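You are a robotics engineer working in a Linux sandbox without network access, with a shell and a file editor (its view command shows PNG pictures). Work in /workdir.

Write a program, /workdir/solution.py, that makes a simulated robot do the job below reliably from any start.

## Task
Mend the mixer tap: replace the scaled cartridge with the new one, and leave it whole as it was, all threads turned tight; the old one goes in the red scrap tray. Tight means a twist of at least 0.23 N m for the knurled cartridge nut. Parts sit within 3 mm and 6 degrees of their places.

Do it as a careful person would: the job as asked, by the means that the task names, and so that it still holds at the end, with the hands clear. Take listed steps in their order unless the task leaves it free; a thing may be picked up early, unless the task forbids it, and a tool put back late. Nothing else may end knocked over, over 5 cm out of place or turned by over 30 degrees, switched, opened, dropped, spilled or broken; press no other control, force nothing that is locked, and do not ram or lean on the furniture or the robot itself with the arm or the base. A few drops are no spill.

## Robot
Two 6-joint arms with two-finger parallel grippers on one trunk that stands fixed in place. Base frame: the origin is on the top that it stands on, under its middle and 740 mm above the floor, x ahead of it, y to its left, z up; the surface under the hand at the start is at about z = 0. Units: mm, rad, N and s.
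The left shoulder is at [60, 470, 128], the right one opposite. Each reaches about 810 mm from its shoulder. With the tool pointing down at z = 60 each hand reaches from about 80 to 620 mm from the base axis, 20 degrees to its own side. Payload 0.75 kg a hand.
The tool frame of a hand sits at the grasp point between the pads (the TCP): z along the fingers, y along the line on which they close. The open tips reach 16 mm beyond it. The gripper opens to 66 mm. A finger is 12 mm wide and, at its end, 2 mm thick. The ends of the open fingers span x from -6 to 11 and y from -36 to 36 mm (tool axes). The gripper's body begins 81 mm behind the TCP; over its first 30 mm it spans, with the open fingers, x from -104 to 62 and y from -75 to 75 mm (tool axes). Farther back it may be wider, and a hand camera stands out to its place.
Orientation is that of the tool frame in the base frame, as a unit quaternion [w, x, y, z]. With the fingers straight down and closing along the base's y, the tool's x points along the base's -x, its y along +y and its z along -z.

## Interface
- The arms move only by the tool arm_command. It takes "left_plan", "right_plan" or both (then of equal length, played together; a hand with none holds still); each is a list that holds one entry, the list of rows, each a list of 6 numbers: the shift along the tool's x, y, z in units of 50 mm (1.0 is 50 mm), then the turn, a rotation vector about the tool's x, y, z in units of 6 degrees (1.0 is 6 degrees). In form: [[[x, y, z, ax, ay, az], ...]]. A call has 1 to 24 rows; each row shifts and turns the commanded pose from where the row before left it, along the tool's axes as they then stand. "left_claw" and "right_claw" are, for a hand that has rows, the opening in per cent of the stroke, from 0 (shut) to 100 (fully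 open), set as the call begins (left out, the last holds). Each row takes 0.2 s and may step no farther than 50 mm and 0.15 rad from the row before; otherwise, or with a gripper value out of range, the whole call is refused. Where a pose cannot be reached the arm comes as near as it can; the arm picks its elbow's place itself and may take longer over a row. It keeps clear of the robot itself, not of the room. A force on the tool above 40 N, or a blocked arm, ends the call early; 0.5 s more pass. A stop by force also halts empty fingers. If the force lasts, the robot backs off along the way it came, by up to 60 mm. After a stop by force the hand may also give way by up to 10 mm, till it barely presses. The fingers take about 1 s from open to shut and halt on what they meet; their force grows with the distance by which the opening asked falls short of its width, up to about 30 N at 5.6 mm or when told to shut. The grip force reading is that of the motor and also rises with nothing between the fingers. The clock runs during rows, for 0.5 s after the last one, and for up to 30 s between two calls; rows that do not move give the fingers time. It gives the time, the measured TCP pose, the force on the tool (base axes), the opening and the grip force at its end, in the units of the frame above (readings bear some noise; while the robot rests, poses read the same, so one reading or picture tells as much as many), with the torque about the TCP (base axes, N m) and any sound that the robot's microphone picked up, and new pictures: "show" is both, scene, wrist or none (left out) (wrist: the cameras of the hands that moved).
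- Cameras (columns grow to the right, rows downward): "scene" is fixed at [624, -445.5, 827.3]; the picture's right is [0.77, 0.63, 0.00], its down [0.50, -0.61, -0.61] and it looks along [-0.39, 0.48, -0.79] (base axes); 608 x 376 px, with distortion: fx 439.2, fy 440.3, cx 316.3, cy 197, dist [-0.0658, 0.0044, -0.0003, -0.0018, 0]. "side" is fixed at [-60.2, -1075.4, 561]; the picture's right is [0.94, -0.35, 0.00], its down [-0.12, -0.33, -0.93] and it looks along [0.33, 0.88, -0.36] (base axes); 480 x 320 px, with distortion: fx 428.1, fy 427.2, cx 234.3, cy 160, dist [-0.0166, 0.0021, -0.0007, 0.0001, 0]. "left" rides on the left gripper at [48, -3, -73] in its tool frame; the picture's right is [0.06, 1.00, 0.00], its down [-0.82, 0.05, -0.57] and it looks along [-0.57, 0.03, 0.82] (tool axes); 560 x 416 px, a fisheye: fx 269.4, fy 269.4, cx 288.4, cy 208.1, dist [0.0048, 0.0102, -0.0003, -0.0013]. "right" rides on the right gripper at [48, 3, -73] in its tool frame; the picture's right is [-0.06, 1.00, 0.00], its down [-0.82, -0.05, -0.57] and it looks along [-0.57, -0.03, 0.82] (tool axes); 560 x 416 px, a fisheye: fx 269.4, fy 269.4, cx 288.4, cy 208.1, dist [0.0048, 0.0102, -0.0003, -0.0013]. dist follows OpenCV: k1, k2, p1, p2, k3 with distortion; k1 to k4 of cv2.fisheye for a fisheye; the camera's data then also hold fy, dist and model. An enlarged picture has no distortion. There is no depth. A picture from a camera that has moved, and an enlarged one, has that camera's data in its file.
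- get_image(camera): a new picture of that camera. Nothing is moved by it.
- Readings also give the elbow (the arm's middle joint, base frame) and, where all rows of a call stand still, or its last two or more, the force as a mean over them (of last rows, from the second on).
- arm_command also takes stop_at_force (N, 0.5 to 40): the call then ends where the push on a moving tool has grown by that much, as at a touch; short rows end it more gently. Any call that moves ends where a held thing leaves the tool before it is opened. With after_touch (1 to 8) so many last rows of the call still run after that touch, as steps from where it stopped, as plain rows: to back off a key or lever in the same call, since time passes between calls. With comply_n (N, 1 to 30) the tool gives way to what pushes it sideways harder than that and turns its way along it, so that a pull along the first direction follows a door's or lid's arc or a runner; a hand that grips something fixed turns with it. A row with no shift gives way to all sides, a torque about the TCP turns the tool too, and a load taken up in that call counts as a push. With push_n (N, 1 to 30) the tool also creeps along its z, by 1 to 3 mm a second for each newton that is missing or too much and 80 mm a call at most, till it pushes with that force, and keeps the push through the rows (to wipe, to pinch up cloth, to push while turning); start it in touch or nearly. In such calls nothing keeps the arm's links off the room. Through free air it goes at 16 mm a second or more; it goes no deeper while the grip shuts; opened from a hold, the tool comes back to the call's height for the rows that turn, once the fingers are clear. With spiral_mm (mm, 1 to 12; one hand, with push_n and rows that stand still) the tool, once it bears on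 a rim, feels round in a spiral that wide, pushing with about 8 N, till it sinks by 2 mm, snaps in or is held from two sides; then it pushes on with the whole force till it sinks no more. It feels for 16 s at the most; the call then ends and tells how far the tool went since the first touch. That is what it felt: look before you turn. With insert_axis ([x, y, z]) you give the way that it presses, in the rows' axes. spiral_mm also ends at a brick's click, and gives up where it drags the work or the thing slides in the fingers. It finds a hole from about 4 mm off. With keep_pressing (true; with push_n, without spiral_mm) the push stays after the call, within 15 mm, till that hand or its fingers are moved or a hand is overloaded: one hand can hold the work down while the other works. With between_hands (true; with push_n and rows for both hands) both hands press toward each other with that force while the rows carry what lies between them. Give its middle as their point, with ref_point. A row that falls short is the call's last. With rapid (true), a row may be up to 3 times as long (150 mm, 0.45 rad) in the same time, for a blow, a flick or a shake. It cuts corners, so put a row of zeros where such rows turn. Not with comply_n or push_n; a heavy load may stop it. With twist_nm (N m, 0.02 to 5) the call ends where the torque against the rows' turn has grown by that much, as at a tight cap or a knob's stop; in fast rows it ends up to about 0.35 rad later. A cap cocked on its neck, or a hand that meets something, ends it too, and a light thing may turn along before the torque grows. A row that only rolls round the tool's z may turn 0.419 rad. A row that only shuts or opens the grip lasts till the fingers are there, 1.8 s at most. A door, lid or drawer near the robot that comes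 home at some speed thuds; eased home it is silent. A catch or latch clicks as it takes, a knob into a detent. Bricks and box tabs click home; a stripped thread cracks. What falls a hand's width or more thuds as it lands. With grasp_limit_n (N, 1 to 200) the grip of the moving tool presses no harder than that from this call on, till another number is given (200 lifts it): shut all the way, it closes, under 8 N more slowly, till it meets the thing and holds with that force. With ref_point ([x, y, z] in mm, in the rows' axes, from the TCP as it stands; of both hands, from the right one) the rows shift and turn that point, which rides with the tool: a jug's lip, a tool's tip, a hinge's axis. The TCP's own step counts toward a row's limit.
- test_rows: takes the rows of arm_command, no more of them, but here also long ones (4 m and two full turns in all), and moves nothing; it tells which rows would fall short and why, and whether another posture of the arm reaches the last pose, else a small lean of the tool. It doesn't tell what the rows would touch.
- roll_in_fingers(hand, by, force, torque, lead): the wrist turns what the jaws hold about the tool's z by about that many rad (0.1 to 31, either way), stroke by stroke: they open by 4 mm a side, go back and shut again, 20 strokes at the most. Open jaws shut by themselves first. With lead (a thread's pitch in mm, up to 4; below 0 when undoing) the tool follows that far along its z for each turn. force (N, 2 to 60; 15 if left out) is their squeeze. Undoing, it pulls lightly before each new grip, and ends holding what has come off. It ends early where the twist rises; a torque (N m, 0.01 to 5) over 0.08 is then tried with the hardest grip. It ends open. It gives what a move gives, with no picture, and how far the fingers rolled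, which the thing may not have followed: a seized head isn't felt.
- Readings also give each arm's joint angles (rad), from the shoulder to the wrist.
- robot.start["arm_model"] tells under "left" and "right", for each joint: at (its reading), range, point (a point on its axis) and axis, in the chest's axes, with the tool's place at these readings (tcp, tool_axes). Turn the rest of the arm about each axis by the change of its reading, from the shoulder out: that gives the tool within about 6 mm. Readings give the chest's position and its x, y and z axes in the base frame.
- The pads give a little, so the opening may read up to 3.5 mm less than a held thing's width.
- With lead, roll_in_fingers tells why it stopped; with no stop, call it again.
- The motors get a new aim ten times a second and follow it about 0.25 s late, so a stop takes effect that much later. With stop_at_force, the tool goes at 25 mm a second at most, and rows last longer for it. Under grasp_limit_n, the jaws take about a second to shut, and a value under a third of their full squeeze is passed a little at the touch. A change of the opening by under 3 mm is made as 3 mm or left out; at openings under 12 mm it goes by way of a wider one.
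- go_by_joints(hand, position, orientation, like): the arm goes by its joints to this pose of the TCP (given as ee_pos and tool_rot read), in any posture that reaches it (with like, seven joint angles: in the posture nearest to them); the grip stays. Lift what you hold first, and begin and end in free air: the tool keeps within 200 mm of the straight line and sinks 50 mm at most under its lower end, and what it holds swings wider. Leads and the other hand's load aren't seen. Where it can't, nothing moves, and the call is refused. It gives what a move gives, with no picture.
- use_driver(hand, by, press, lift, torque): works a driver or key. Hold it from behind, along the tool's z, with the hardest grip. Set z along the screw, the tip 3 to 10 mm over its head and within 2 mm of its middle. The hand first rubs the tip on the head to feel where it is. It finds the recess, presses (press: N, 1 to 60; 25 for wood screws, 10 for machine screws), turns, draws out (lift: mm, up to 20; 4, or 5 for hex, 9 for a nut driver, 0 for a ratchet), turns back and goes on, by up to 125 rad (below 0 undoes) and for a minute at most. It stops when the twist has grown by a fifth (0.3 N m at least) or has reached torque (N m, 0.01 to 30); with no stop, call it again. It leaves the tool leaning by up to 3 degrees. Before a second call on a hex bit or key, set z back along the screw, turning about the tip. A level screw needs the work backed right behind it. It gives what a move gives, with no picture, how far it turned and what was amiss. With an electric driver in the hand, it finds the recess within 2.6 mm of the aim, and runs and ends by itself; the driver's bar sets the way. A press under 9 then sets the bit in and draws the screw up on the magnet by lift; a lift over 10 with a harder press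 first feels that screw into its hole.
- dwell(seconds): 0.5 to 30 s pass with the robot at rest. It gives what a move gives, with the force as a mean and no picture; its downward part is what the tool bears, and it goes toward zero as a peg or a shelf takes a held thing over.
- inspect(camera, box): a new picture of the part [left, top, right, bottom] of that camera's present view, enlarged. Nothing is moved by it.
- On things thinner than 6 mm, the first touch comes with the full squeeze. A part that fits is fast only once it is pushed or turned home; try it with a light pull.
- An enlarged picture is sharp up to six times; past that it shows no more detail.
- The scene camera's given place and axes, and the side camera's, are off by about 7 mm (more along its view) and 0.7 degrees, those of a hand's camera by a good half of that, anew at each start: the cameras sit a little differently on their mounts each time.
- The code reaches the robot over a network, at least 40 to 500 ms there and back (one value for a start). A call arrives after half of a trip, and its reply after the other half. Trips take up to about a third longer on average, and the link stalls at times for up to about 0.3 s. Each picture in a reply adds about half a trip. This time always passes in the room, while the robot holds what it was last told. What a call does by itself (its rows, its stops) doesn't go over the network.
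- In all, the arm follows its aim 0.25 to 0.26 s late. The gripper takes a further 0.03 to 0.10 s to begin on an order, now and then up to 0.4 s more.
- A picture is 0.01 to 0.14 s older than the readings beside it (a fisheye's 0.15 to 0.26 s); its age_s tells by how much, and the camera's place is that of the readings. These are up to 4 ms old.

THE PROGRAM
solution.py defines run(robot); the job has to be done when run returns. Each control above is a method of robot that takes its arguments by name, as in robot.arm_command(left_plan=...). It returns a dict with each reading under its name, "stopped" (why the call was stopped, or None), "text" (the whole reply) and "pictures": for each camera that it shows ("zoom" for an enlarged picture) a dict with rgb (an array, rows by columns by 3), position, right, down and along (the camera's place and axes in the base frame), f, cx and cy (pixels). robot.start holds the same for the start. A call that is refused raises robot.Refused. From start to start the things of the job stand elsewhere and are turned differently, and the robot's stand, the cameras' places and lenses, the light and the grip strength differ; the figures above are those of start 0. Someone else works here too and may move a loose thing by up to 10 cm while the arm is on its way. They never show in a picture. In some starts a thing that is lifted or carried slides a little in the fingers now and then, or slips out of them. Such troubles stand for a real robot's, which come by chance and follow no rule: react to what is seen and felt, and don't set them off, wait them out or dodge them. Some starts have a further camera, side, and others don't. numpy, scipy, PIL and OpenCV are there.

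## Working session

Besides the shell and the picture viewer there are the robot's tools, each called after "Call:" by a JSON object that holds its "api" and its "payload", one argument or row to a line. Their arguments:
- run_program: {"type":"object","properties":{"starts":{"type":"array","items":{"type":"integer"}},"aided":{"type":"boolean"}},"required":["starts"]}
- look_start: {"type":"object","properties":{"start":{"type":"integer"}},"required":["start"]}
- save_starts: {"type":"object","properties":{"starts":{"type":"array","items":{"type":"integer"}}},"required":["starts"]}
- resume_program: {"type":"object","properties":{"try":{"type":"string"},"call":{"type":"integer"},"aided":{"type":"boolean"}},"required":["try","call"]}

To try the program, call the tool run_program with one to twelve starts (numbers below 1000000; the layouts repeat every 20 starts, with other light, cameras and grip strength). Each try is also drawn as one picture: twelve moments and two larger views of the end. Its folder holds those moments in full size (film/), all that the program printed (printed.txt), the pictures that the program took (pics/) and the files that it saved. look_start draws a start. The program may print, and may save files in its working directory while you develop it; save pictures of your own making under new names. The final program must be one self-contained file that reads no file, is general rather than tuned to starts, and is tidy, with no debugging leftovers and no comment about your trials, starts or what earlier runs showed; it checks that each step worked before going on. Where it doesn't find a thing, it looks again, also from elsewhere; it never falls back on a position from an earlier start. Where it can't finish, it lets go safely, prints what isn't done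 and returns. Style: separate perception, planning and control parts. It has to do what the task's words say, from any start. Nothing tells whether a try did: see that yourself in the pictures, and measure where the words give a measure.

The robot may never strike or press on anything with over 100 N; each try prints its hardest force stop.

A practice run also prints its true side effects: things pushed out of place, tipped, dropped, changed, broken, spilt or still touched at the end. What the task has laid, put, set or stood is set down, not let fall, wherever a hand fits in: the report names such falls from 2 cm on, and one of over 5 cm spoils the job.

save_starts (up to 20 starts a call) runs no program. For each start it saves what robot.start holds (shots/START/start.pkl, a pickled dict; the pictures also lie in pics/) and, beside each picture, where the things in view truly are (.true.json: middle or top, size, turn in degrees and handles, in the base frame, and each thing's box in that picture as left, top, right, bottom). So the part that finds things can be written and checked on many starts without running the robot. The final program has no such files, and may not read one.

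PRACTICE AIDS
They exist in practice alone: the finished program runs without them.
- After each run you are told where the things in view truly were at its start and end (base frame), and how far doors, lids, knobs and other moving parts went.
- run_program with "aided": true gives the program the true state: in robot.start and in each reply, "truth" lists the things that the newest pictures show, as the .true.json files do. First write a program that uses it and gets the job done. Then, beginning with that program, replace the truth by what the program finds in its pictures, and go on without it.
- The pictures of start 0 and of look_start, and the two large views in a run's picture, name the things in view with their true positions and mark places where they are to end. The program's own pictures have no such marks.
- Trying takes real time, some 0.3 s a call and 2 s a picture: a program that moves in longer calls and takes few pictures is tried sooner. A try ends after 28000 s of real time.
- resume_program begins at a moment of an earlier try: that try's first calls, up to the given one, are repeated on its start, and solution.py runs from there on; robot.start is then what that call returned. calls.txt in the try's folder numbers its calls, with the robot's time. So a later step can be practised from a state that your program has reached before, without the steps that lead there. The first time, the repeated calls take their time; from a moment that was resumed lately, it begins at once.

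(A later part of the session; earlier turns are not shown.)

```bash
cd /workdir; python3 -c "
import json,glob
for s in range(20):
    seen={}
    for f in glob.glob(f'shots/{s}/pics/*.true.json'):
        d=json.load(open(f))
        for t in (d if isinstance(d,list) else d.get('things',d)):
            seen[t['name']]=t
    print(s)
    for n,t in sorted(seen.items()): print('   ',{k:v for k,v in t.items() if k!='box'})
" | cut -c1-220
```

```text
0
    {'name': 'basin mixer tap', 'centre': [342.0, -20.0, 63.0], 'size': [150.0, 167.0, 108.0], 'yaw': -90.0, 'tilt': 0, 'foot_top_z': [9.0, 117.0]}
    {'name': 'cartridge cover', 'centre': [370.0, -20.0, 124.0], 'size': [48.0, 48.0, 34.0], 'yaw': -90.0, 'tilt': 0, 'foot_top_z': [107.0, 141.0]}
    {'name': 'grey work board', 'centre': [360.0, -20.0, 11.0], 'size': [660.0, 280.0, 22.0], 'yaw': -90.0, 'tilt': 0, 'foot_top_z': [0.0, 22.0]}
    {'name': 'mixer lever', 'centre': [341.0, -20.0, 156.0], 'size': [40.0, 98.0, 22.0], 'yaw': -90.0, 'tilt': 0, 'foot_top_z': [145.0, 167.0]}
    {'name': 'mixer scrap', 'top': [305.0, -225.0, 13.0], 'size': [104.0, 79.0], 'yaw': -90.0}
    {'name': 'new cartridge', 'centre': [387.0, 181.0, 38.0], 'size': [25.0, 25.0, 58.0], 'yaw': 24.0, 'tilt': 0, 'foot_top_z': [9.0, 67.0]}
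    {'name': 'red scrap tray', 'centre': [305.0, -225.0, 20.0], 'size': [110.0, 85.0, 22.0], 'yaw': -90.0, 'tilt': 0, 'foot_top_z': [9.0, 31.0]}
    {'name': 'tap leaflet', 'centre': [639.0, -6.0, 133.0], 'size': [420.0, 193.0, 265.0], 'yaw': -90.0, 'tilt': 0, 'foot_top_z': [0.0, 265.0]}
1
    {'name': 'basin mixer tap', 'centre': [292.0, 30.0, 63.0], 'size': [150.0, 167.0, 108.0], 'yaw': -90.0, 'tilt': 0, 'foot_top_z': [9.0, 117.0]}
    {'name': 'cartridge cover', 'centre': [320.0, 30.0, 124.0], 'size': [48.0, 48.0, 34.0], 'yaw': -90.0, 'tilt': 0, 'foot_top_z': [107.0, 141.0]}
    {'name': 'grey work board', 'centre': [310.0, 30.0, 11.0], 'size': [660.0, 280.0, 22.0], 'yaw': -90.0, 'tilt': 0, 'foot_top_z': [0.0, 22.0]}
    {'name': 'mixer lever', 'centre': [291.0, 30.0, 156.0], 'size': [40.0, 98.0, 22.0], 'yaw': -90.0, 'tilt': 0, 'foot_top_z': [145.0, 167.0]}
    {'name': 'mixer scrap', 'top': [255.0, -175.0, 13.0], 'size': [104.0, 79.0], 'yaw': -90.0}
    {'name': 'new cartridge', 'centre': [359.0, 194.0, 38.0], 'size': [25.0, 25.0, 58.0], 'yaw': -32.0, 'tilt': 0, 'foot_top_z': [9.0, 67.0]}
    {'name': 'red scrap tray', 'centre': [255.0, -175.0, 20.0], 'size': [110.0, 85.0, 22.0], 'yaw': -90.0, 'tilt': 0, 'foot_top_z': [9.0, 31.0]}
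    {'name': 'tap leaflet', 'centre': [579.0, -10.0, 133.0], 'size': [420.0, 193.0, 265.0], 'yaw': -90.0, 'tilt': 0, 'foot_top_z': [0.0, 265.0]}
2
    {'name': 'basin mixer tap', 'centre': [342.0, -20.0, 63.0], 'size': [150.0, 167.0, 108.0], 'yaw': -90.0, 'tilt': 0, 'foot_top_z': [9.0, 117.0]}
    {'name': 'cartridge cover', 'centre': [370.0, -20.0, 124.0], 'size': [48.0, 48.0, 34.0], 'yaw': -90.0, 'tilt': 0, 'foot_top_z': [107.0, 141.0]}
    {'name': 'grey work board', 'centre': [360.0, -20.0, 11.0], 'size': [660.0, 280.0, 22.0], 'yaw': -90.0, 'tilt': 0, 'foot_top_z': [0.0, 22.0]}
    {'name': 'mixer lever', 'centre': [341.0, -20.0, 156.0], 'size': [40.0, 98.0, 22.0], 'yaw': -90.0, 'tilt': 0, 'foot_top_z': [145.0, 167.0]}
    {'name': 'mixer scrap', 'top': [305.0, -225.0, 13.0], 'size': [104.0, 79.0], 'yaw': -90.0}
    {'name': 'new cartridge', 'centre': [357.0, 95.0, 38.0], 'size': [25.0, 25.0, 58.0], 'yaw': -152.0, 'tilt': 0, 'foot_top_z': [9.0, 67.0]}
    {'name': 'red scrap tray', 'centre': [305.0, -225.0, 20.0], 'size': [110.0, 85.0, 22.0], 'yaw': -90.0, 'tilt': 0, 'foot_top_z': [9.0, 31.0]}
    {'name': 'tap leaflet', 'centre': [612.0, -2.0, 133.0], 'size': [420.0, 193.0, 265.0], 'yaw': -90.0, 'tilt': 0, 'foot_top_z': [0.0, 265.0]}
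3
    {'name': 'basin mixer tap', 'centre': [242.0, 30.0, 63.0], 'size': [150.0, 167.0, 108.0], 'yaw': -90.0, 'tilt': 0, 'foot_top_z': [9.0, 117.0]}
    {'name': 'cartridge cover', 'centre': [270.0, 30.0, 124.0], 'size': [48.0, 48.0, 34.0], 'yaw': -90.0, 'tilt': 0, 'foot_top_z': [107.0, 141.0]}
    {'name': 'grey work board', 'centre': [260.0, 30.0, 11.0], 'size': [660.0, 280.0, 22.0], 'yaw': -90.0, 'tilt': 0, 'foot_top_z': [0.0, 22.0]}
    {'name': 'mixer lever', 'centre': [241.0, 30.0, 156.0], 'size': [40.0, 98.0, 22.0], 'yaw': -90.0, 'tilt': 0, 'foot_top_z': [145.0, 167.0]}
    {'name': 'mixer scrap', 'top': [205.0, -175.0, 13.0], 'size': [104.0, 79.0], 'yaw': -90.0}
    {'name': 'new cartridge', 'centre': [301.0, 169.0, 38.0], 'size': [25.0, 25.0, 58.0], 'yaw': 121.0, 'tilt': 0, 'foot_top_z': [9.0, 67.0]}
    {'name': 'red scrap tray', 'centre': [205.0, -175.0, 20.0], 'size': [110.0, 85.0, 22.0], 'yaw': -90.0, 'tilt': 0, 'foot_top_z': [9.0, 31.0]}
    {'name': 'tap leaflet', 'centre': [523.0, -12.0, 133.0], 'size': [420.0, 193.0, 265.0], 'yaw': -89.0, 'tilt': 0, 'foot_top_z': [0.0, 265.0]}
4
    {'name': 'basin mixer tap', 'centre': [242.0, -20.0, 63.0], 'size': [150.0, 167.0, 108.0], 'yaw': -90.0, 'tilt': 0, 'foot_top_z': [9.0, 117.0]}
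    {'name': 'cartridge cover', 'centre': [270.0, -20.0, 124.0], 'size': [48.0, 48.0, 34.0], 'yaw': -90.0, 'tilt': 0, 'foot_top_z': [107.0, 141.0]}
    {'name': 'grey work board', 'centre': [260.0, -20.0, 11.0], 'size': [660.0, 280.0, 22.0], 'yaw': -90.0, 'tilt': 0, 'foot_top_z': [0.0, 22.0]}
    {'name': 'mixer lever', 'centre': [241.0, -20.0, 156.0], 'size': [40.0, 98.0, 22.0], 'yaw': -90.0, 'tilt': 0, 'foot_top_z': [145.0, 167.0]}
    {'name': 'mixer scrap', 'top': [205.0, -225.0, 13.0], 'size': [104.0, 79.0], 'yaw': -90.0}
    {'name': 'new cartridge', 'centre': [268.0, 127.0, 38.0], 'size': [25.0, 25.0, 58.0], 'yaw': -179.0, 'tilt': 0, 'foot_top_z': [9.0, 67.0]}
    {'name': 'red scrap tray', 'centre': [205.0, -225.0, 20.0], 'size': [110.0, 85.0, 22.0], 'yaw': -90.0, 'tilt': 0, 'foot_top_z': [9.0, 31.0]}
    {'name': 'tap leaflet', 'centre': [515.0, -146.0, 133.0], 'size': [420.0, 193.0, 265.0], 'yaw': -91.0, 'tilt': 0, 'foot_top_z': [0.0, 265.0]}
5
    {'name': 'basin mixer tap', 'centre': [292.0, 30.0, 63.0], 'size': [150.0, 167.0, 108.0], 'yaw': -90.0, 'tilt': 0, 'foot_top_z': [9.0, 117.0]}
    {'name': 'cartridge cover', 'centre': [320.0, 30.0, 124.0], 'size': [48.0, 48.0, 34.0], 'yaw': -90.0, 'tilt': 0, 'foot_top_z': [107.0, 141.0]}
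    {'name': 'grey work board', 'centre': [310.0, 30.0, 11.0], 'size': [660.0, 280.0, 22.0], 'yaw': -90.0, 'tilt': 0, 'foot_top_z': [0.0, 22.0]}
    {'name': 'mixer lever', 'centre': [291.0, 30.0, 156.0], 'size': [40.0, 98.0, 22.0], 'yaw': -90.0, 'tilt': 0, 'foot_top_z': [145.0, 167.0]}
    {'name': 'mixer scrap', 'top': [255.0, -175.0, 13.0], 'size': [104.0, 79.0], 'yaw': -90.0}
    {'name': 'new cartridge', 'centre': [262.0, 220.0, 38.0], 'size': [25.0, 25.0, 58.0], 'yaw': -61.0, 'tilt': 0, 'foot_top_z': [9.0, 67.0]}
    {'name': 'red scrap tray', 'centre': [255.0, -175.0, 20.0], 'size': [110.0, 85.0, 22.0], 'yaw': -90.0, 'tilt': 0, 'foot_top_z': [9.0, 31.0]}
    {'name': 'tap leaflet', 'centre': [574.0, -16.0, 133.0], 'size': [420.0, 193.0, 265.0], 'yaw': -87.0, 'tilt': 0, 'foot_top_z': [0.0, 265.0]}
6
    {'name': 'basin mixer tap', 'centre': [292.0, 30.0, 63.0], 'size': [150.0, 167.0, 108.0], 'yaw': -90.0, 'tilt': 0, 'foot_top_z': [9.0, 117.0]}
    {'name': 'cartridge cover', 'centre': [320.0, 30.0, 124.0], 'size': [48.0, 48.0, 34.0], 'yaw': -90.0, 'tilt': 0, 'foot_top_z': [107.0, 141.0]}
    {'name': 'grey work board', 'centre': [310.0, 30.0, 11.0], 'size': [660.0, 280.0, 22.0], 'yaw': -90.0, 'tilt': 0, 'foot_top_z': [0.0, 22.0]}
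    {'name': 'mixer lever', 'centre': [291.0, 30.0, 156.0], 'size': [40.0, 98.0, 22.0], 'yaw': -90.0, 'tilt': 0, 'foot_top_z': [145.0, 167.0]}
    {'name': 'mixer scrap', 'top': [255.0, -175.0, 13.0], 'size': [104.0, 79.0], 'yaw': -90.0}
    {'name': 'new cartridge', 'centre': [312.0, 222.0, 38.0], 'size': [25.0, 25.0, 58.0], 'yaw': 139.0, 'tilt': 0, 'foot_top_z': [9.0, 67.0]}
    {'name': 'red scrap tray', 'centre': [255.0, -175.0, 20.0], 'size': [110.0, 85.0, 22.0], 'yaw': -90.0, 'tilt': 0, 'foot_top_z': [9.0, 31.0]}
    {'name': 'tap leaflet', 'centre': [587.0, -52.0, 133.0], 'size': [420.0, 193.0, 265.0], 'yaw': -87.0, 'tilt': 0, 'foot_top_z': [0.0, 265.0]}
7
    {'name': 'basin mixer tap', 'centre': [292.0, 30.0, 63.0], 'size': [150.0, 167.0, 108.0], 'yaw': -90.0, 'tilt': 0, 'foot_top_z': [9.0, 117.0]}
    {'name': 'cartridge cover', 'centre': [320.0, 30.0, 124.0], 'size': [48.0, 48.0, 34.0], 'yaw': -90.0, 'tilt': 0, 'foot_top_z': [107.0, 141.0]}
    {'name': 'grey work board', 'centre': [310.0, 30.0, 11.0], 'size': [660.0, 280.0, 22.0], 'yaw': -90.0, 'tilt': 0, 'foot_top_z': [0.0, 22.0]}
    {'name': 'mixer lever', 'centre': [291.0, 30.0, 156.0], 'size': [40.0, 98.0, 22.0], 'yaw': -90.0, 'tilt': 0, 'foot_top_z': [145.0, 167.0]}
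    {'name': 'mixer scrap', 'top': [255.0, -175.0, 13.0], 'size': [104.0, 79.0], 'yaw': -90.0}
    {'name': 'new cartridge', 'centre': [414.0, 66.0, 38.0], 'size': [25.0, 25.0, 58.0], 'yaw': -7.0, 'tilt': 0, 'foot_top_z': [9.0, 67.0]}
    {'name': 'red scrap tray', 'centre': [255.0, -175.0, 20.0], 'size': [110.0, 85.0, 22.0], 'yaw': -90.0, 'tilt': 0, 'foot_top_z': [9.0, 31.0]}
    {'name': 'tap leaflet', 'centre': [574.0, 52.0, 133.0], 'size': [420.0, 193.0, 265.0], 'yaw': -93.0, 'tilt': 0, 'foot_top_z': [0.0, 265.0]}
8
    {'name': 'basin mixer tap', 'centre': [342.0, 30.0, 63.0], 'size': [150.0, 167.0, 108.0], 'yaw': -90.0, 'tilt': 0, 'foot_top_z': [9.0, 117.0]}
    {'name': 'cartridge cover', 'centre': [370.0, 30.0, 124.0], 'size': [48.0, 48.0, 34.0], 'yaw': -90.0, 'tilt': 0, 'foot_top_z': [107.0, 141.0]}
    {'name': 'grey work board', 'centre': [360.0, 30.0, 11.0], 'size': [660.0, 280.0, 22.0], 'yaw': -90.0, 'tilt': 0, 'foot_top_z': [0.0, 22.0]}
    {'name': 'mixer lever', 'centre': [341.0, 30.0, 156.0], 'size': [40.0, 98.0, 22.0], 'yaw': -90.0, 'tilt': 0, 'foot_top_z': [145.0, 167.0]}
    {'name': 'mixer scrap', 'top': [305.0, -175.0, 13.0], 'size': [104.0, 79.0], 'yaw': -90.0}
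    {'name': 'new cartridge', 'centre': [403.0, 228.0, 38.0], 'size': [25.0, 25.0, 58.0], 'yaw': 4.0, 'tilt': 0, 'foot_top_z': [9.0, 67.0]}
    {'name': 'red scrap tray', 'centre': [305.0, -175.0, 20.0], 'size': [110.0, 85.0, 22.0], 'yaw': -90.0, 'tilt': 0, 'foot_top_z': [9.0, 31.0]}
    {'name': 'tap leaflet', 'centre': [646.0, 16.0, 133.0], 'size': [420.0, 193.0, 265.0], 'yaw': -89.0, 'tilt': 0, 'foot_top_z': [0.0, 265.0]}
9
    {'name': 'basin mixer tap', 'centre': [342.0, 30.0, 63.0], 'size': [150.0, 167.0, 108.0], 'yaw': -90.0, 'tilt': 0, 'foot_top_z': [9.0, 117.0]}
    {'name': 'cartridge cover', 'centre': [370.0, 30.0, 124.0], 'size': [48.0, 48.0, 34.0], 'yaw': -90.0, 'tilt': 0, 'foot_top_z': [107.0, 141.0]}
    {'name': 'grey work board', 'centre': [360.0, 30.0, 11.0], 'size': [660.0, 280.0, 22.0], 'yaw': -90.0, 'tilt': 0, 'foot_top_z': [0.0, 22.0]}
    {'name': 'mixer lever', 'centre': [341.0, 30.0, 156.0], 'size': [40.0, 98.0, 22.0], 'yaw': -90.0, 'tilt': 0, 'foot_top_z': [145.0, 167.0]}
    {'name': 'mixer scrap', 'top': [305.0, -175.0, 13.0], 'size': [104.0, 79.0], 'yaw': -90.0}
    {'name': 'new cartridge', 'centre': [350.0, 163.0, 38.0], 'size': [25.0, 25.0, 58.0], 'yaw': -45.0, 'tilt': 0, 'foot_top_z': [9.0, 67.0]}
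    {'name': 'red scrap tray', 'centre': [305.0, -175.0, 20.0], 'size': [110.0, 85.0, 22.0], 'yaw': -90.0, 'tilt': 0, 'foot_top_z': [9.0, 31.0]}
    {'name': 'tap leaflet', 'centre': [626.0, 43.0, 133.0], 'size': [420.0, 193.0, 265.0], 'yaw': -94.0, 'tilt': 0, 'foot_top_z': [0.0, 265.0]}
10
    {'name': 'basin mixer tap', 'centre': [292.0, -20.0, 63.0], 'size': [150.0, 167.0, 108.0], 'yaw': -90.0, 'tilt': 0, 'foot_top_z': [9.0, 117.0]}
    {'name': 'cartridge cover', 'centre': [320.0, -20.0, 124.0], 'size': [48.0, 48.0, 34.0], 'yaw': -90.0, 'tilt': 0, 'foot_top_z': [107.0, 141.0]}
    {'name': 'grey work board', 'centre': [310.0, -20.0, 11.0], 'size': [660.0, 280.0, 22.0], 'yaw': -90.0, 'tilt': 0, 'foot_top_z': [0.0, 22.0]}
    {'name': 'mixer lever', 'centre': [291.0, -20.0, 156.0], 'size': [40.0, 98.0, 22.0], 'yaw': -90.0, 'tilt': 0, 'foot_top_z': [145.0, 167.0]}
    {'name': 'mixer scrap', 'top': [255.0, -225.0, 13.0], 'size': [104.0, 79.0], 'yaw': -90.0}
    {'name': 'new cartridge', 'centre': [298.0, 102.0, 38.0], 'size': [25.0, 25.0, 58.0], 'yaw': -80.0, 'tilt': 0, 'foot_top_z': [9.0, 67.0]}
    {'name': 'red scrap tray', 'centre': [255.0, -225.0, 20.0], 'size': [110.0, 85.0, 22.0], 'yaw': -90.0, 'tilt': 0, 'foot_top_z': [9.0, 31.0]}
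    {'name': 'tap leaflet', 'centre': [583.0, -63.0, 133.0], 'size': [420.0, 193.0, 265.0], 'yaw': -90.0, 'tilt': 0, 'foot_top_z': [0.0, 265.0]}
11
    {'name': 'basin mixer tap', 'centre': [192.0, -20.0, 63.0], 'size': [150.0, 167.0, 108.0], 'yaw': -90.0, 'tilt': 0, 'foot_top_z': [9.0, 117.0]}
    {'name': 'cartridge cover', 'centre': [220.0, -20.0, 124.0], 'size': [48.0, 48.0, 34.0], 'yaw': -90.0, 'tilt': 0, 'foot_top_z': [107.0, 141.0]}
    {'name': 'grey work board', 'centre': [210.0, -20.0, 11.0], 'size': [660.0, 280.0, 22.0], 'yaw': -90.0, 'tilt': 0, 'foot_top_z': [0.0, 22.0]}
    {'name': 'mixer lever', 'centre': [191.0, -20.0, 156.0], 'size': [40.0, 98.0, 22.0], 'yaw': -90.0, 'tilt': 0, 'foot_top_z': [145.0, 167.0]}
    {'name': 'mixer scrap', 'top': [155.0, -225.0, 13.0], 'size': [104.0, 79.0], 'yaw': -90.0}
    {'name': 'new cartridge', 'centre': [207.0, 204.0, 38.0], 'size': [25.0, 25.0, 58.0], 'yaw': -143.0, 'tilt': 0, 'foot_top_z': [9.0, 67.0]}
    {'name': 'red scrap tray', 'centre': [155.0, -225.0, 20.0], 'size': [110.0, 85.0, 22.0], 'yaw': -90.0, 'tilt': 0, 'foot_top_z': [9.0, 31.0]}
    {'name': 'tap leaflet', 'centre': [487.0, -27.0, 133.0], 'size': [420.0, 193.0, 265.0], 'yaw': -87.0, 'tilt': 0, 'foot_top_z': [0.0, 265.0]}
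12
    {'name': 'basin mixer tap', 'centre': [292.0, 30.0, 63.0], 'size': [150.0, 167.0, 108.0], 'yaw': -90.0, 'tilt': 0, 'foot_top_z': [9.0, 117.0]}
    {'name': 'cartridge cover', 'centre': [320.0, 30.0, 124.0], 'size': [48.0, 48.0, 34.0], 'yaw': -90.0, 'tilt': 0, 'foot_top_z': [107.0, 141.0]}
    {'name': 'grey work board', 'centre': [310.0, 30.0, 11.0], 'size': [660.0, 280.0, 22.0], 'yaw': -90.0, 'tilt': 0, 'foot_top_z': [0.0, 22.0]}
    {'name': 'mixer lever', 'centre': [291.0, 30.0, 156.0], 'size': [40.0, 98.0, 22.0], 'yaw': -90.0, 'tilt': 0, 'foot_top_z': [145.0, 167.0]}
    {'name': 'mixer scrap', 'top': [255.0, -175.0, 13.0], 'size': [104.0, 79.0], 'yaw': -90.0}
    {'name': 'new cartridge', 'centre': [375.0, 217.0, 38.0], 'size': [25.0, 25.0, 58.0], 'yaw': 170.0, 'tilt': 0, 'foot_top_z': [9.0, 67.0]}
    {'name': 'red scrap tray', 'centre': [255.0, -175.0, 20.0], 'size': [110.0, 85.0, 22.0], 'yaw': -90.0, 'tilt': 0, 'foot_top_z': [9.0, 31.0]}
    {'name': 'tap leaflet', 'centre': [578.0, 24.0, 133.0], 'size': [420.0, 193.0, 265.0], 'yaw': -89.0, 'tilt': 0, 'foot_top_z': [0.0, 265.0]}
13
    {'name': 'basin mixer tap', 'centre': [292.0, 30.0, 63.0], 'size': [150.0, 167.0, 108.0], 'yaw': -90.0, 'tilt': 0, 'foot_top_z': [9.0, 117.0]}
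    {'name': 'cartridge cover', 'centre': [320.0, 30.0, 124.0], 'size': [48.0, 48.0, 34.0], 'yaw': -90.0, 'tilt': 0, 'foot_top_z': [107.0, 141.0]}
    {'name': 'grey work board', 'centre': [310.0, 30.0, 11.0], 'size': [660.0, 280.0, 22.0], 'yaw': -90.0, 'tilt': 0, 'foot_top_z': [0.0, 22.0]}
    {'name': 'mixer lever', 'centre': [291.0, 30.0, 156.0], 'size': [40.0, 98.0, 22.0], 'yaw': -90.0, 'tilt': 0, 'foot_top_z': [145.0, 167.0]}
    {'name': 'mixer scrap', 'top': [255.0, -175.0, 13.0], 'size': [104.0, 79.0], 'yaw': -90.0}
    {'name': 'new cartridge', 'centre': [410.0, 56.0, 38.0], 'size': [25.0, 25.0, 58.0], 'yaw': 136.0, 'tilt': 0, 'foot_top_z': [9.0, 67.0]}
    {'name': 'red scrap tray', 'centre': [255.0, -175.0, 20.0], 'size': [110.0, 85.0, 22.0], 'yaw': -90.0, 'tilt': 0, 'foot_top_z': [9.0, 31.0]}
    {'name': 'tap leaflet', 'centre': [581.0, 38.0, 133.0], 'size': [420.0, 193.0, 265.0], 'yaw': -90.0, 'tilt': 0, 'foot_top_z': [0.0, 265.0]}
14
    {'name': 'basin mixer tap', 'centre': [192.0, -20.0, 63.0], 'size': [150.0, 167.0, 108.0], 'yaw': -90.0, 'tilt': 0, 'foot_top_z': [9.0, 117.0]}
    {'name': 'cartridge cover', 'centre': [220.0, -20.0, 124.0], 'size': [48.0, 48.0, 34.0], 'yaw': -90.0, 'tilt': 0, 'foot_top_z': [107.0, 141.0]}
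    {'name': 'grey work board', 'centre': [210.0, -20.0, 11.0], 'size': [660.0, 280.0, 22.0], 'yaw': -90.0, 'tilt': 0, 'foot_top_z': [0.0, 22.0]}
    {'name': 'mixer lever', 'centre': [191.0, -20.0, 156.0], 'size': [40.0, 98.0, 22.0], 'yaw': -90.0, 'tilt': 0, 'foot_top_z': [145.0, 167.0]}
    {'name': 'mixer scrap', 'top': [155.0, -225.0, 13.0], 'size': [104.0, 79.0], 'yaw': -90.0}
    {'name': 'new cartridge', 'centre': [196.0, 178.0, 38.0], 'size': [25.0, 25.0, 58.0], 'yaw': -100.0, 'tilt': 0, 'foot_top_z': [9.0, 67.0]}
    {'name': 'red scrap tray', 'centre': [155.0, -225.0, 20.0], 'size': [110.0, 85.0, 22.0], 'yaw': -90.0, 'tilt': 0, 'foot_top_z': [9.0, 31.0]}
    {'name': 'tap leaflet', 'centre': [481.0, 21.0, 133.0], 'size': [420.0, 193.0, 265.0], 'yaw': -91.0, 'tilt': 0, 'foot_top_z': [0.0, 265.0]}
15
    {'name': 'basin mixer tap', 'centre': [292.0, 30.0, 63.0], 'size': [150.0, 167.0, 108.0], 'yaw': -90.0, 'tilt': 0, 'foot_top_z': [9.0, 117.0]}
    {'name': 'cartridge cover', 'centre': [320.0, 30.0, 124.0], 'size': [48.0, 48.0, 34.0], 'yaw': -90.0, 'tilt': 0, 'foot_top_z': [107.0, 141.0]}
    {'name': 'grey work board', 'centre': [310.0, 30.0, 11.0], 'size': [660.0, 280.0, 22.0], 'yaw': -90.0, 'tilt': 0, 'foot_top_z': [0.0, 22.0]}
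    {'name': 'mixer lever', 'centre': [291.0, 30.0, 156.0], 'size': [40.0, 98.0, 22.0], 'yaw': -90.0, 'tilt': 0, 'foot_top_z': [145.0, 167.0]}
    {'name': 'mixer scrap', 'top': [255.0, -175.0, 13.0], 'size': [104.0, 79.0], 'yaw': -90.0}
    {'name': 'new cartridge', 'centre': [415.0, -1.0, 38.0], 'size': [25.0, 25.0, 58.0], 'yaw': 121.0, 'tilt': 0, 'foot_top_z': [9.0, 67.0]}
    {'name': 'red scrap tray', 'centre': [255.0, -175.0, 20.0], 'size': [110.0, 85.0, 22.0], 'yaw': -90.0, 'tilt': 0, 'foot_top_z': [9.0, 31.0]}
    {'name': 'tap leaflet', 'centre': [585.0, 49.0, 133.0], 'size': [420.0, 193.0, 265.0], 'yaw': -92.0, 'tilt': 0, 'foot_top_z': [0.0, 265.0]}
16
    {'name': 'basin mixer tap', 'centre': [292.0, 30.0, 63.0], 'size': [150.0, 167.0, 108.0], 'yaw': -90.0, 'tilt': 0, 'foot_top_z': [9.0, 117.0]}
    {'name': 'cartridge cover', 'centre': [320.0, 30.0, 124.0], 'size': [48.0, 48.0, 34.0], 'yaw': -90.0, 'tilt': 0, 'foot_top_z': [107.0, 141.0]}
    {'name': 'grey work board', 'centre': [310.0, 30.0, 11.0], 'size': [660.0, 280.0, 22.0], 'yaw': -90.0, 'tilt': 0, 'foot_top_z': [0.0, 22.0]}
    {'name': 'mixer lever', 'centre': [291.0, 30.0, 156.0], 'size': [40.0, 98.0, 22.0], 'yaw': -90.0, 'tilt': 0, 'foot_top_z': [145.0, 167.0]}
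    {'name': 'mixer scrap', 'top': [255.0, -175.0, 13.0], 'size': [104.0, 79.0], 'yaw': -90.0}
    {'name': 'new cartridge', 'centre': [317.0, 202.0, 38.0], 'size': [25.0, 25.0, 58.0], 'yaw': -78.0, 'tilt': 0, 'foot_top_z': [9.0, 67.0]}
    {'name': 'red scrap tray', 'centre': [255.0, -175.0, 20.0], 'size': [110.0, 85.0, 22.0], 'yaw': -90.0, 'tilt': 0, 'foot_top_z': [9.0, 31.0]}
    {'name': 'tap leaflet', 'centre': [591.0, 32.0, 133.0], 'size': [420.0, 193.0, 265.0], 'yaw': -90.0, 'tilt': 0, 'foot_top_z': [0.0, 265.0]}
17
    {'name': 'basin mixer tap', 'centre': [292.0, 80.0, 63.0], 'size': [150.0, 167.0, 108.0], 'yaw': -90.0, 'tilt': 0, 'foot_top_z': [9.0, 117.0]}
    {'name': 'cartridge cover', 'centre': [320.0, 80.0, 124.0], 'size': [48.0, 48.0, 34.0], 'yaw': -90.0, 'tilt': 0, 'foot_top_z': [107.0, 141.0]}
    {'name': 'grey work board', 'centre': [310.0, 80.0, 11.0], 'size': [660.0, 280.0, 22.0], 'yaw': -90.0, 'tilt': 0, 'foot_top_z': [0.0, 22.0]}
    {'name': 'mixer lever', 'centre': [291.0, 80.0, 156.0], 'size': [40.0, 98.0, 22.0], 'yaw': -90.0, 'tilt': 0, 'foot_top_z': [145.0, 167.0]}
    {'name': 'mixer scrap', 'top': [255.0, -125.0, 13.0], 'size': [104.0, 79.0], 'yaw': -90.0}
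    {'name': 'new cartridge', 'centre': [338.0, 257.0, 38.0], 'size': [25.0, 25.0, 58.0], 'yaw': 165.0, 'tilt': 0, 'foot_top_z': [9.0, 67.0]}
    {'name': 'red scrap tray', 'centre': [255.0, -125.0, 20.0], 'size': [110.0, 85.0, 22.0], 'yaw': -90.0, 'tilt': 0, 'foot_top_z': [9.0, 31.0]}
    {'name': 'tap leaflet', 'centre': [598.0, 111.0, 133.0], 'size': [420.0, 193.0, 265.0], 'yaw': -91.0, 'tilt': 0, 'foot_top_z': [0.0, 265.0]}
18
    {'name': 'basin mixer tap', 'centre': [192.0, -20.0, 63.0], 'size': [150.0, 167.0, 108.0], 'yaw': -90.0, 'tilt': 0, 'foot_top_z': [9.0, 117.0]}
    {'name': 'cartridge cover', 'centre': [220.0, -20.0, 124.0], 'size': [48.0, 48.0, 34.0], 'yaw': -90.0, 'tilt': 0, 'foot_top_z': [107.0, 141.0]}
    {'name': 'grey work board', 'centre': [210.0, -20.0, 11.0], 'size': [660.0, 280.0, 22.0], 'yaw': -90.0, 'tilt': 0, 'foot_top_z': [0.0, 22.0]}
    {'name': 'mixer lever', 'centre': [191.0, -20.0, 156.0], 'size': [40.0, 98.0, 22.0], 'yaw': -90.0, 'tilt': 0, 'foot_top_z': [145.0, 167.0]}
    {'name': 'mixer scrap', 'top': [155.0, -225.0, 13.0], 'size': [104.0, 79.0], 'yaw': -90.0}
    {'name': 'new cartridge', 'centre': [171.0, 96.0, 38.0], 'size': [25.0, 25.0, 58.0], 'yaw': 135.0, 'tilt': 0, 'foot_top_z': [9.0, 67.0]}
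    {'name': 'red scrap tray', 'centre': [155.0, -225.0, 20.0], 'size': [110.0, 85.0, 22.0], 'yaw': -90.0, 'tilt': 0, 'foot_top_z': [9.0, 31.0]}
    {'name': 'tap leaflet', 'centre': [483.0, -51.0, 133.0], 'size': [420.0, 193.0, 265.0], 'yaw': -90.0, 'tilt': 0, 'foot_top_z': [0.0, 265.0]}
19
    {'name': 'basin mixer tap', 'centre': [342.0, -20.0, 63.0], 'size': [150.0, 167.0, 108.0], 'yaw': -90.0, 'tilt': 0, 'foot_top_z': [9.0, 117.0]}
    {'name': 'cartridge cover', 'centre': [370.0, -20.0, 124.0], 'size': [48.0, 48.0, 34.0], 'yaw': -90.0, 'tilt': 0, 'foot_top_z': [107.0, 141.0]}
    {'name': 'grey work board', 'centre': [360.0, -20.0, 11.0], 'size': [660.0, 280.0, 22.0], 'yaw': -90.0, 'tilt': 0, 'foot_top_z': [0.0, 22.0]}
    {'name': 'mixer lever', 'centre': [341.0, -20.0, 156.0], 'size': [40.0, 98.0, 22.0], 'yaw': -90.0, 'tilt': 0, 'foot_top_z': [145.0, 167.0]}
    {'name': 'mixer scrap', 'top': [305.0, -225.0, 13.0], 'size': [104.0, 79.0], 'yaw': -90.0}
    {'name': 'new cartridge', 'centre': [372.0, 190.0, 38.0], 'size': [25.0, 25.0, 58.0], 'yaw': 88.0, 'tilt': 0, 'foot_top_z': [9.0, 67.0]}
    {'name': 'red scrap tray', 'centre': [305.0, -225.0, 20.0], 'size': [110.0, 85.0, 22.0], 'yaw': -90.0, 'tilt': 0, 'foot_top_z': [9.0, 31.0]}
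    {'name': 'tap leaflet', 'centre': [633.0, -36.0, 133.0], 'size': [420.0, 193.0, 265.0], 'yaw': -91.0, 'tilt': 0, 'foot_top_z': [0.0, 265.0]}
```

```bash
cd /workdir; mkdir -p v; python3 -c "
import cv2,numpy as np
ims=[cv2.imread(f'shots/{s}/pics/000_scene.png') for s in range(20)]
print([i.shape for i in ims])
ims=[cv2.resize(i,(608,376)) for i in ims]
cv2.imwrite('v/a.png',np.vstack([np.hstack(ims[r*3:r*3+3]) for r in range(3)]))
cv2.imwrite('v/b.png',np.vstack([np.hstack(ims[9+r*3:9+r*3+3]) for r in range(3)]))
"; for s in $(seq 0 19); do cat shots/$s/pics/000_scene.json; echo; done; for s in 0 1 2 3 4 5; do cat shots/$s/pics/000_right.json; echo; done
```

```text
[(376, 608, 3), (376, 608, 3), (376, 608, 3), (376, 608, 3), (376, 608, 3), (376, 608, 3), (376, 608, 3), (376, 608, 3), (376, 608, 3), (376, 608, 3), (376, 608, 3), (376, 608, 3), (376, 608, 3), (376, 608, 3), (376, 608, 3), (376, 608, 3), (376, 608, 3), (376, 608, 3), (376, 608, 3), (376, 608, 3)]
{"position": [624.0, -445.5, 827.3], "right": [0.7744, 0.6327, 0.0], "down": [0.4995, -0.6113, -0.6139], "along": [-0.3884, 0.4754, -0.7894], "f": 439.2, "cx": 316.3, "cy": 197.0, "fy": 440.3, "dist": [-0.0658, 0.0044, -0.0003, -0.0018, 0], "model": "radial", "age_s": 0.023}
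{"position": [-205.2, 424.8, 691.5], "right": [-0.7336, -0.6796, 0.0], "down": [-0.4002, 0.432, -0.8082], "along": [0.5493, -0.5929, -0.5889], "f": 489.2, "cx": 316.3, "cy": 197.0, "fy": 490.4, "dist": [-0.0658, 0.0044, -0.0003, -0.0018, 0], "model": "radial", "age_s": 0.088}
{"position": [-39.3, -470.7, 841.4], "right": [0.7952, -0.6063, 0.0], "down": [-0.467, -0.6125, -0.6378], "along": [0.3867, 0.5072, -0.7702], "f": 486.8, "cx": 316.3, "cy": 197.0, "fy": 488.0, "dist": [-0.0658, 0.0044, -0.0003, -0.0018, 0], "model": "radial", "age_s": 0.124}
{"position": [-75.3, 399.7, 819.6], "right": [-0.8713, -0.4907, 0.0], "down": [-0.3827, 0.6794, -0.6261], "along": [0.3072, -0.5455, -0.7798], "f": 489.2, "cx": 316.3, "cy": 197.0, "fy": 490.4, "dist": [-0.0658, 0.0044, -0.0003, -0.0018, 0], "model": "radial", "age_s": 0.042}
{"position": [-167.2, -408.7, 870.0], "right": [0.6924, -0.7215, 0.0], "down": [-0.5817, -0.5583, -0.5915], "along": [0.4268, 0.4096, -0.8063], "f": 473.5, "cx": 316.3, "cy": 197.0, "fy": 474.6, "dist": [-0.0658, 0.0044, -0.0003, -0.0018, 0], "model": "radial", "age_s": 0.025}
{"position": [-258.2, 430.6, 663.1], "right": [-0.7013, -0.7128, 0.0], "down": [-0.4052, 0.3987, -0.8227], "along": [0.5865, -0.577, -0.5684], "f": 484.9, "cx": 316.3, "cy": 197.0, "fy": 486.1, "dist": [-0.0658, 0.0044, -0.0003, -0.0018, 0], "model": "radial", "age_s": 0.023}
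{"position": [-283.8, 463.5, 637.6], "right": [-0.6092, -0.7931, 0.0], "down": [-0.397, 0.3049, -0.8657], "along": [0.6865, -0.5273, -0.5006], "f": 489.2, "cx": 316.3, "cy": 197.0, "fy": 490.4, "dist": [-0.0658, 0.0044, -0.0003, -0.0018, 0], "model": "radial", "age_s": 0.062}
{"position": [-86.0, -12.8, 649.1], "right": [-0.1705, -0.9854, 0.0], "down": [-0.8211, 0.1421, -0.5528], "along": [0.5447, -0.0943, -0.8333], "f": 347.3, "cx": 316.3, "cy": 197.0, "fy": 348.2, "dist": [-0.0658, 0.0044, -0.0003, -0.0018, 0], "model": "radial", "age_s": 0.026}
{"position": [420.5, -506.8, 805.4], "right": [0.9813, 0.1924, 0.0], "down": [0.1508, -0.7693, -0.6208], "along": [-0.1195, 0.6092, -0.784], "f": 460.2, "cx": 316.3, "cy": 197.0, "fy": 461.3, "dist": [-0.0658, 0.0044, -0.0003, -0.0018, 0], "model": "radial", "age_s": 0.093}
{"position": [-79.2, -24.0, 660.8], "right": [-0.2838, -0.9589, 0.0], "down": [-0.7125, 0.2109, -0.6692], "along": [0.6417, -0.1899, -0.7431], "f": 303.8, "cx": 316.3, "cy": 197.0, "fy": 304.6, "dist": [-0.0658, 0.0044, -0.0003, -0.0018, 0], "model": "radial", "age_s": 0.09}
{"position": [-131.4, -434.9, 819.1], "right": [0.7103, -0.7039, 0.0], "down": [-0.5346, -0.5394, -0.6506], "along": [0.458, 0.4621, -0.7594], "f": 464.7, "cx": 316.3, "cy": 197.0, "fy": 465.8, "dist": [-0.0658, 0.0044, -0.0003, -0.0018, 0], "model": "radial", "age_s": 0.076}
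{"position": [-256.6, -464.8, 734.3], "right": [0.7073, -0.7069, 0.0], "down": [-0.4819, -0.4822, -0.7316], "along": [0.5172, 0.5175, -0.6817], "f": 440.0, "cx": 316.3, "cy": 197.0, "fy": 441.1, "dist": [-0.0658, 0.0044, -0.0003, -0.0018, 0], "model": "radial", "age_s": 0.08}
{"position": [-244.2, 447.6, 645.7], "right": [-0.7079, -0.7064, 0.0], "down": [-0.3679, 0.3687, -0.8536], "along": [0.603, -0.6043, -0.5209], "f": 489.2, "cx": 316.3, "cy": 197.0, "fy": 490.4, "dist": [-0.0658, 0.0044, -0.0003, -0.0018, 0], "model": "radial", "age_s": 0.096}
{"position": [-16.7, 440.0, 836.5], "right": [-0.8537, -0.5208, 0.0], "down": [-0.3888, 0.6373, -0.6654], "along": [0.3465, -0.568, -0.7465], "f": 489.2, "cx": 316.3, "cy": 197.0, "fy": 490.4, "dist": [-0.0658, 0.0044, -0.0003, -0.0018, 0], "model": "radial", "age_s": 0.075}
{"position": [-285.5, 455.6, 701.7], "right": [-0.7695, -0.6386, 0.0], "down": [-0.3828, 0.4613, -0.8004], "along": [0.5111, -0.6159, -0.5995], "f": 489.2, "cx": 316.3, "cy": 197.0, "fy": 490.4, "dist": [-0.0658, 0.0044, -0.0003, -0.0018, 0], "model": "radial", "age_s": 0.12}
{"position": [358.4, -584.5, 797.0], "right": [0.9886, 0.1503, 0.0], "down": [0.1105, -0.727, -0.6777], "along": [-0.1018, 0.67, -0.7353], "f": 467.3, "cx": 316.3, "cy": 197.0, "fy": 468.5, "dist": [-0.0658, 0.0044, -0.0003, -0.0018, 0], "model": "radial", "age_s": 0.076}
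{"position": [60.8, 0.8, 1001.7], "right": [0.1732, -0.9849, 0.0], "down": [-0.963, -0.1693, -0.2096], "along": [0.2064, 0.0363, -0.9778], "f": 432.5, "cx": 316.3, "cy": 197.0, "fy": 433.5, "dist": [-0.0658, 0.0044, -0.0003, -0.0018, 0], "model": "radial", "age_s": 0.094}
{"position": [519.8, -486.4, 782.8], "right": [0.8877, 0.4603, 0.0], "down": [0.3269, -0.6304, -0.704], "along": [-0.3241, 0.625, -0.7102], "f": 486.7, "cx": 316.3, "cy": 197.0, "fy": 487.9, "dist": [-0.0658, 0.0044, -0.0003, -0.0018, 0], "model": "radial", "age_s": 0.126}
{"position": [-155.6, 450.7, 731.0], "right": [-0.8522, -0.5232, 0.0], "down": [-0.3456, 0.5629, -0.7507], "along": [0.3928, -0.6398, -0.6606], "f": 489.2, "cx": 316.3, "cy": 197.0, "fy": 490.4, "dist": [-0.0658, 0.0044, -0.0003, -0.0018, 0], "model": "radial", "age_s": 0.06}
{"position": [602.6, -984.1, 761.6], "right": [0.9435, 0.3314, 0.0], "down": [0.1705, -0.4853, -0.8576], "along": [-0.2842, 0.8091, -0.5144], "f": 489.2, "cx": 316.3, "cy": 197.0, "fy": 490.4, "dist": [-0.0658, 0.0044, -0.0003, -0.0018, 0], "model": "radial", "age_s": 0.054}
{"position": [265.1, -161.5, 366.1], "right": [0.0562, 0.9983, -0.0119], "down": [0.8218, -0.0394, 0.5684], "along": [0.567, -0.0418, -0.8227], "f": 269.4, "cx": 288.4, "cy": 208.1, "fy": 269.4, "dist": [0.0048, 0.0102, -0.0003, -0.0013], "model": "fisheye", "age_s": 0.167}
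{"position": [231.7, -72.3, 365.1], "right": [0.0546, 0.9985, -0.0131], "down": [0.8205, -0.0374, 0.5705], "along": [0.569, -0.0418, -0.8212], "f": 269.4, "cx": 288.4, "cy": 208.1, "fy": 269.4, "dist": [0.0048, 0.0102, -0.0003, -0.0013], "model": "fisheye", "age_s": 0.207}
{"position": [257.8, -174.6, 366.1], "right": [0.0559, 0.9983, -0.0133], "down": [0.8228, -0.0386, 0.567], "along": [0.5656, -0.0426, -0.8236], "f": 269.4, "cx": 288.4, "cy": 208.1, "fy": 269.4, "dist": [0.0048, 0.0102, -0.0003, -0.0013], "model": "fisheye", "age_s": 0.196}
{"position": [223.1, -96.4, 365.4], "right": [0.0554, 0.9984, -0.0152], "down": [0.82, -0.0368, 0.5712], "along": [0.5697, -0.0441, -0.8207], "f": 269.4, "cx": 288.4, "cy": 208.1, "fy": 269.4, "dist": [0.0048, 0.0102, -0.0003, -0.0013], "model": "fisheye", "age_s": 0.194}
{"position": [242.5, -199.7, 366.3], "right": [0.0584, 0.9982, -0.0112], "down": [0.8215, -0.0417, 0.5686], "along": [0.5672, -0.0425, -0.8224], "f": 269.4, "cx": 288.4, "cy": 208.1, "fy": 269.4, "dist": [0.0048, 0.0102, -0.0003, -0.0013], "model": "fisheye", "age_s": 0.174}
{"position": [231.9, -72.7, 365.0], "right": [0.0546, 0.9984, -0.0138], "down": [0.8224, -0.0372, 0.5678], "along": [0.5663, -0.0423, -0.8231], "f": 269.4, "cx": 288.4, "cy": 208.1, "fy": 269.4, "dist": [0.0048, 0.0102, -0.0003, -0.0013], "model": "fisheye", "age_s": 0.194}
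```

View /workdir/v/a.png

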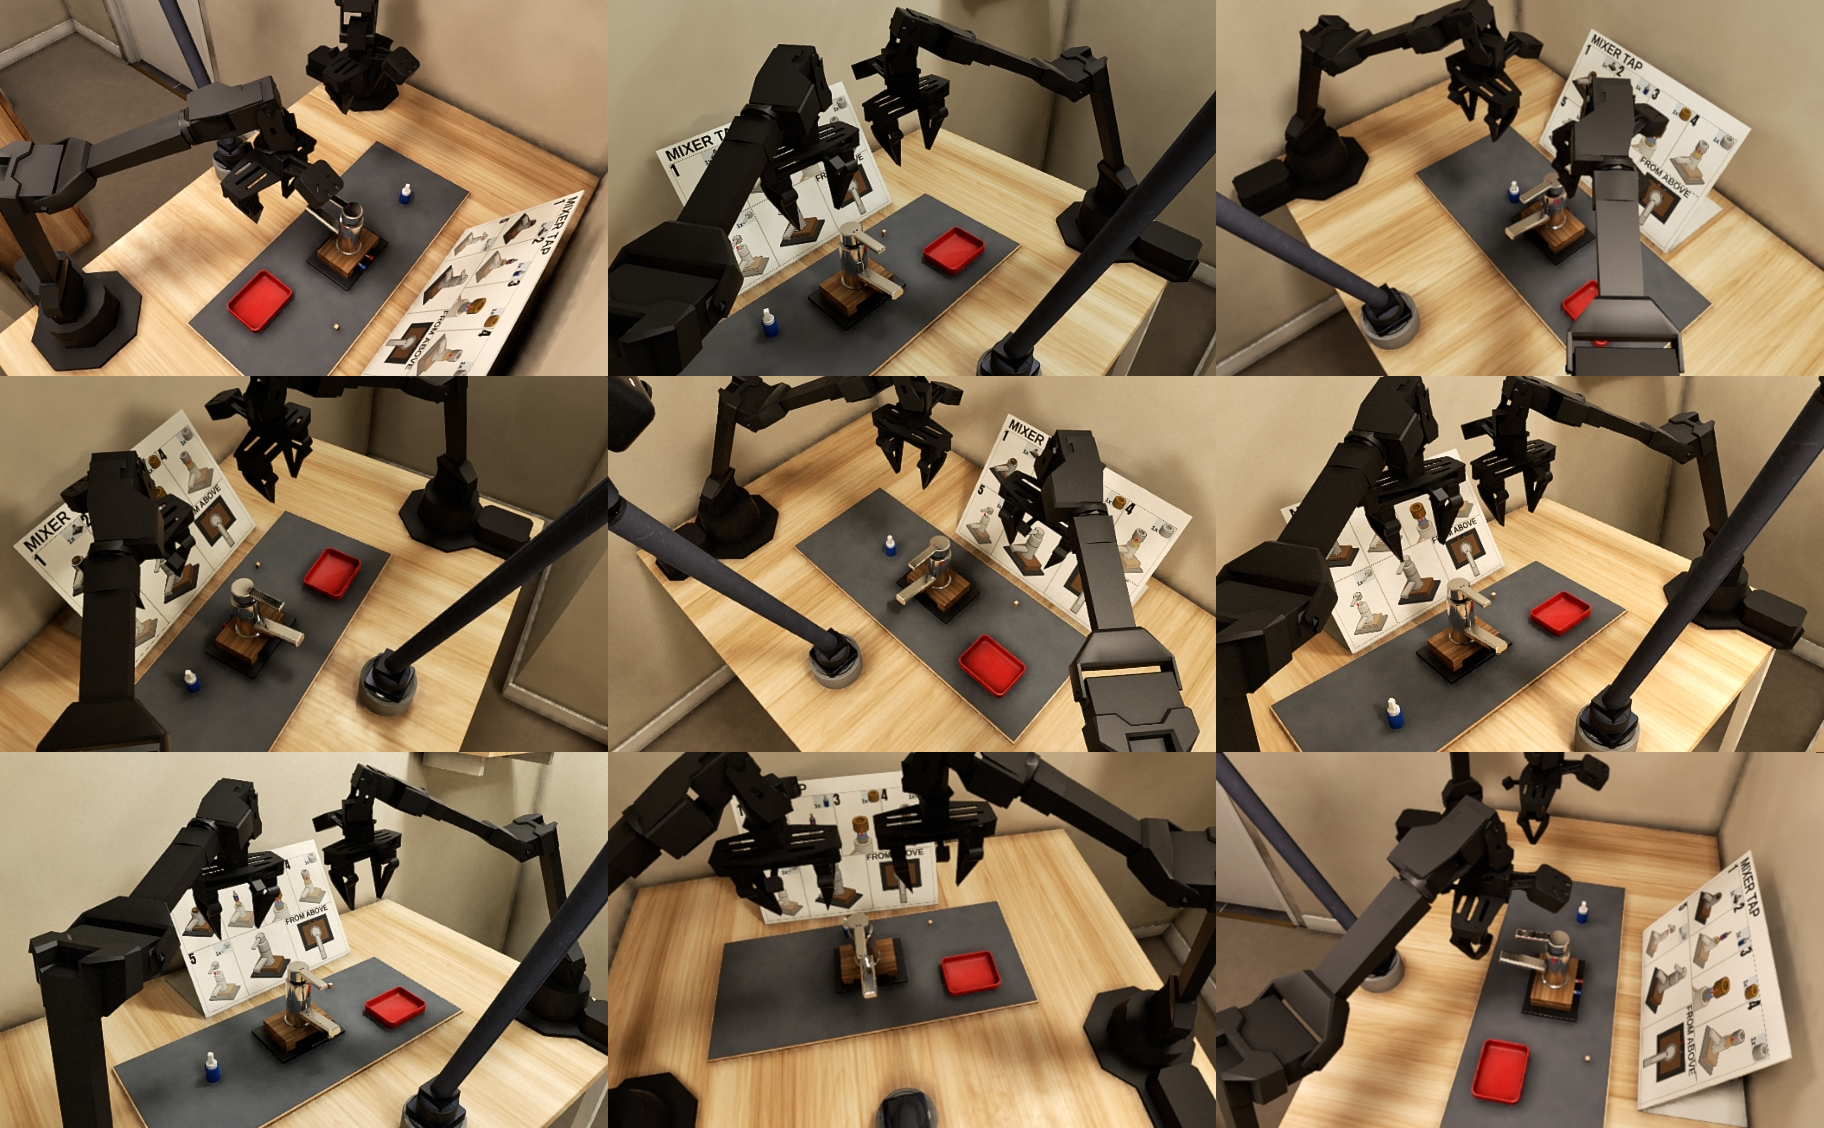

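```bash
cd /workdir; cat > solution.py <<'EOF'
import numpy as np, cv2, pickle
from scipy.spatial.transform import Rotation as Rot
def save(r,name):
    for c,p in r['pictures'].items():
        cv2.imwrite(f'{name}_{c}.png',p['rgb'][:,:,::-1])
def run(robot):
    print([a for a in dir(robot) if not a.startswith('_')])
    for t in robot.start.get('truth',[]): print(t)
    r=robot.inspect(camera='left',box=[100,220,360,416]); save(r,'leafL'); print(r['text']); print({k:v for k,v in r['pictures']['zoom'].items() if k!='rgb'}, r['pictures']['zoom']['rgb'].shape)
    r=robot.inspect(camera='right',box=[270,210,540,416]); save(r,'leafR')
    r=robot.inspect(camera='right',box=[340,20,540,180]); save(r,'tapR'); print({k:v for k,v in r['pictures']['zoom'].items() if k!='rgb'}, r['pictures']['zoom']['rgb'].shape)
    r=robot.inspect(camera='scene',box=[290,180,400,300]); save(r,'tapS'); print({k:v for k,v in r['pictures']['zoom'].items() if k!='rgb'}, r['pictures']['zoom']['rgb'].shape)
    r=robot.inspect(camera='side',box=[260,85,400,230]); save(r,'leafS')
    r=robot.inspect(camera='side',box=[190,130,290,220]); save(r,'tapSide')
    r=robot.inspect(camera='left',box=[300,135,350,185]); save(r,'cart'); print({k:v for k,v in r['pictures']['zoom'].items() if k!='rgb'}, r['pictures']['zoom']['rgb'].shape)
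    r=robot.inspect(camera='right',box=[290,160,330,195]); save(r,'peg')
    r=robot.arm_command(left_plan=[[[0,0,0,0,-1,0]]*6],right_plan=[[[0,-0.5,0,0,0,0]]*6],show='both'); print(r['text']); print(r.keys())
    r=robot.inspect(camera='left',box=[100,120,360,380]); save(r,'leafL2')
EOF
```

```text
(no output)
```

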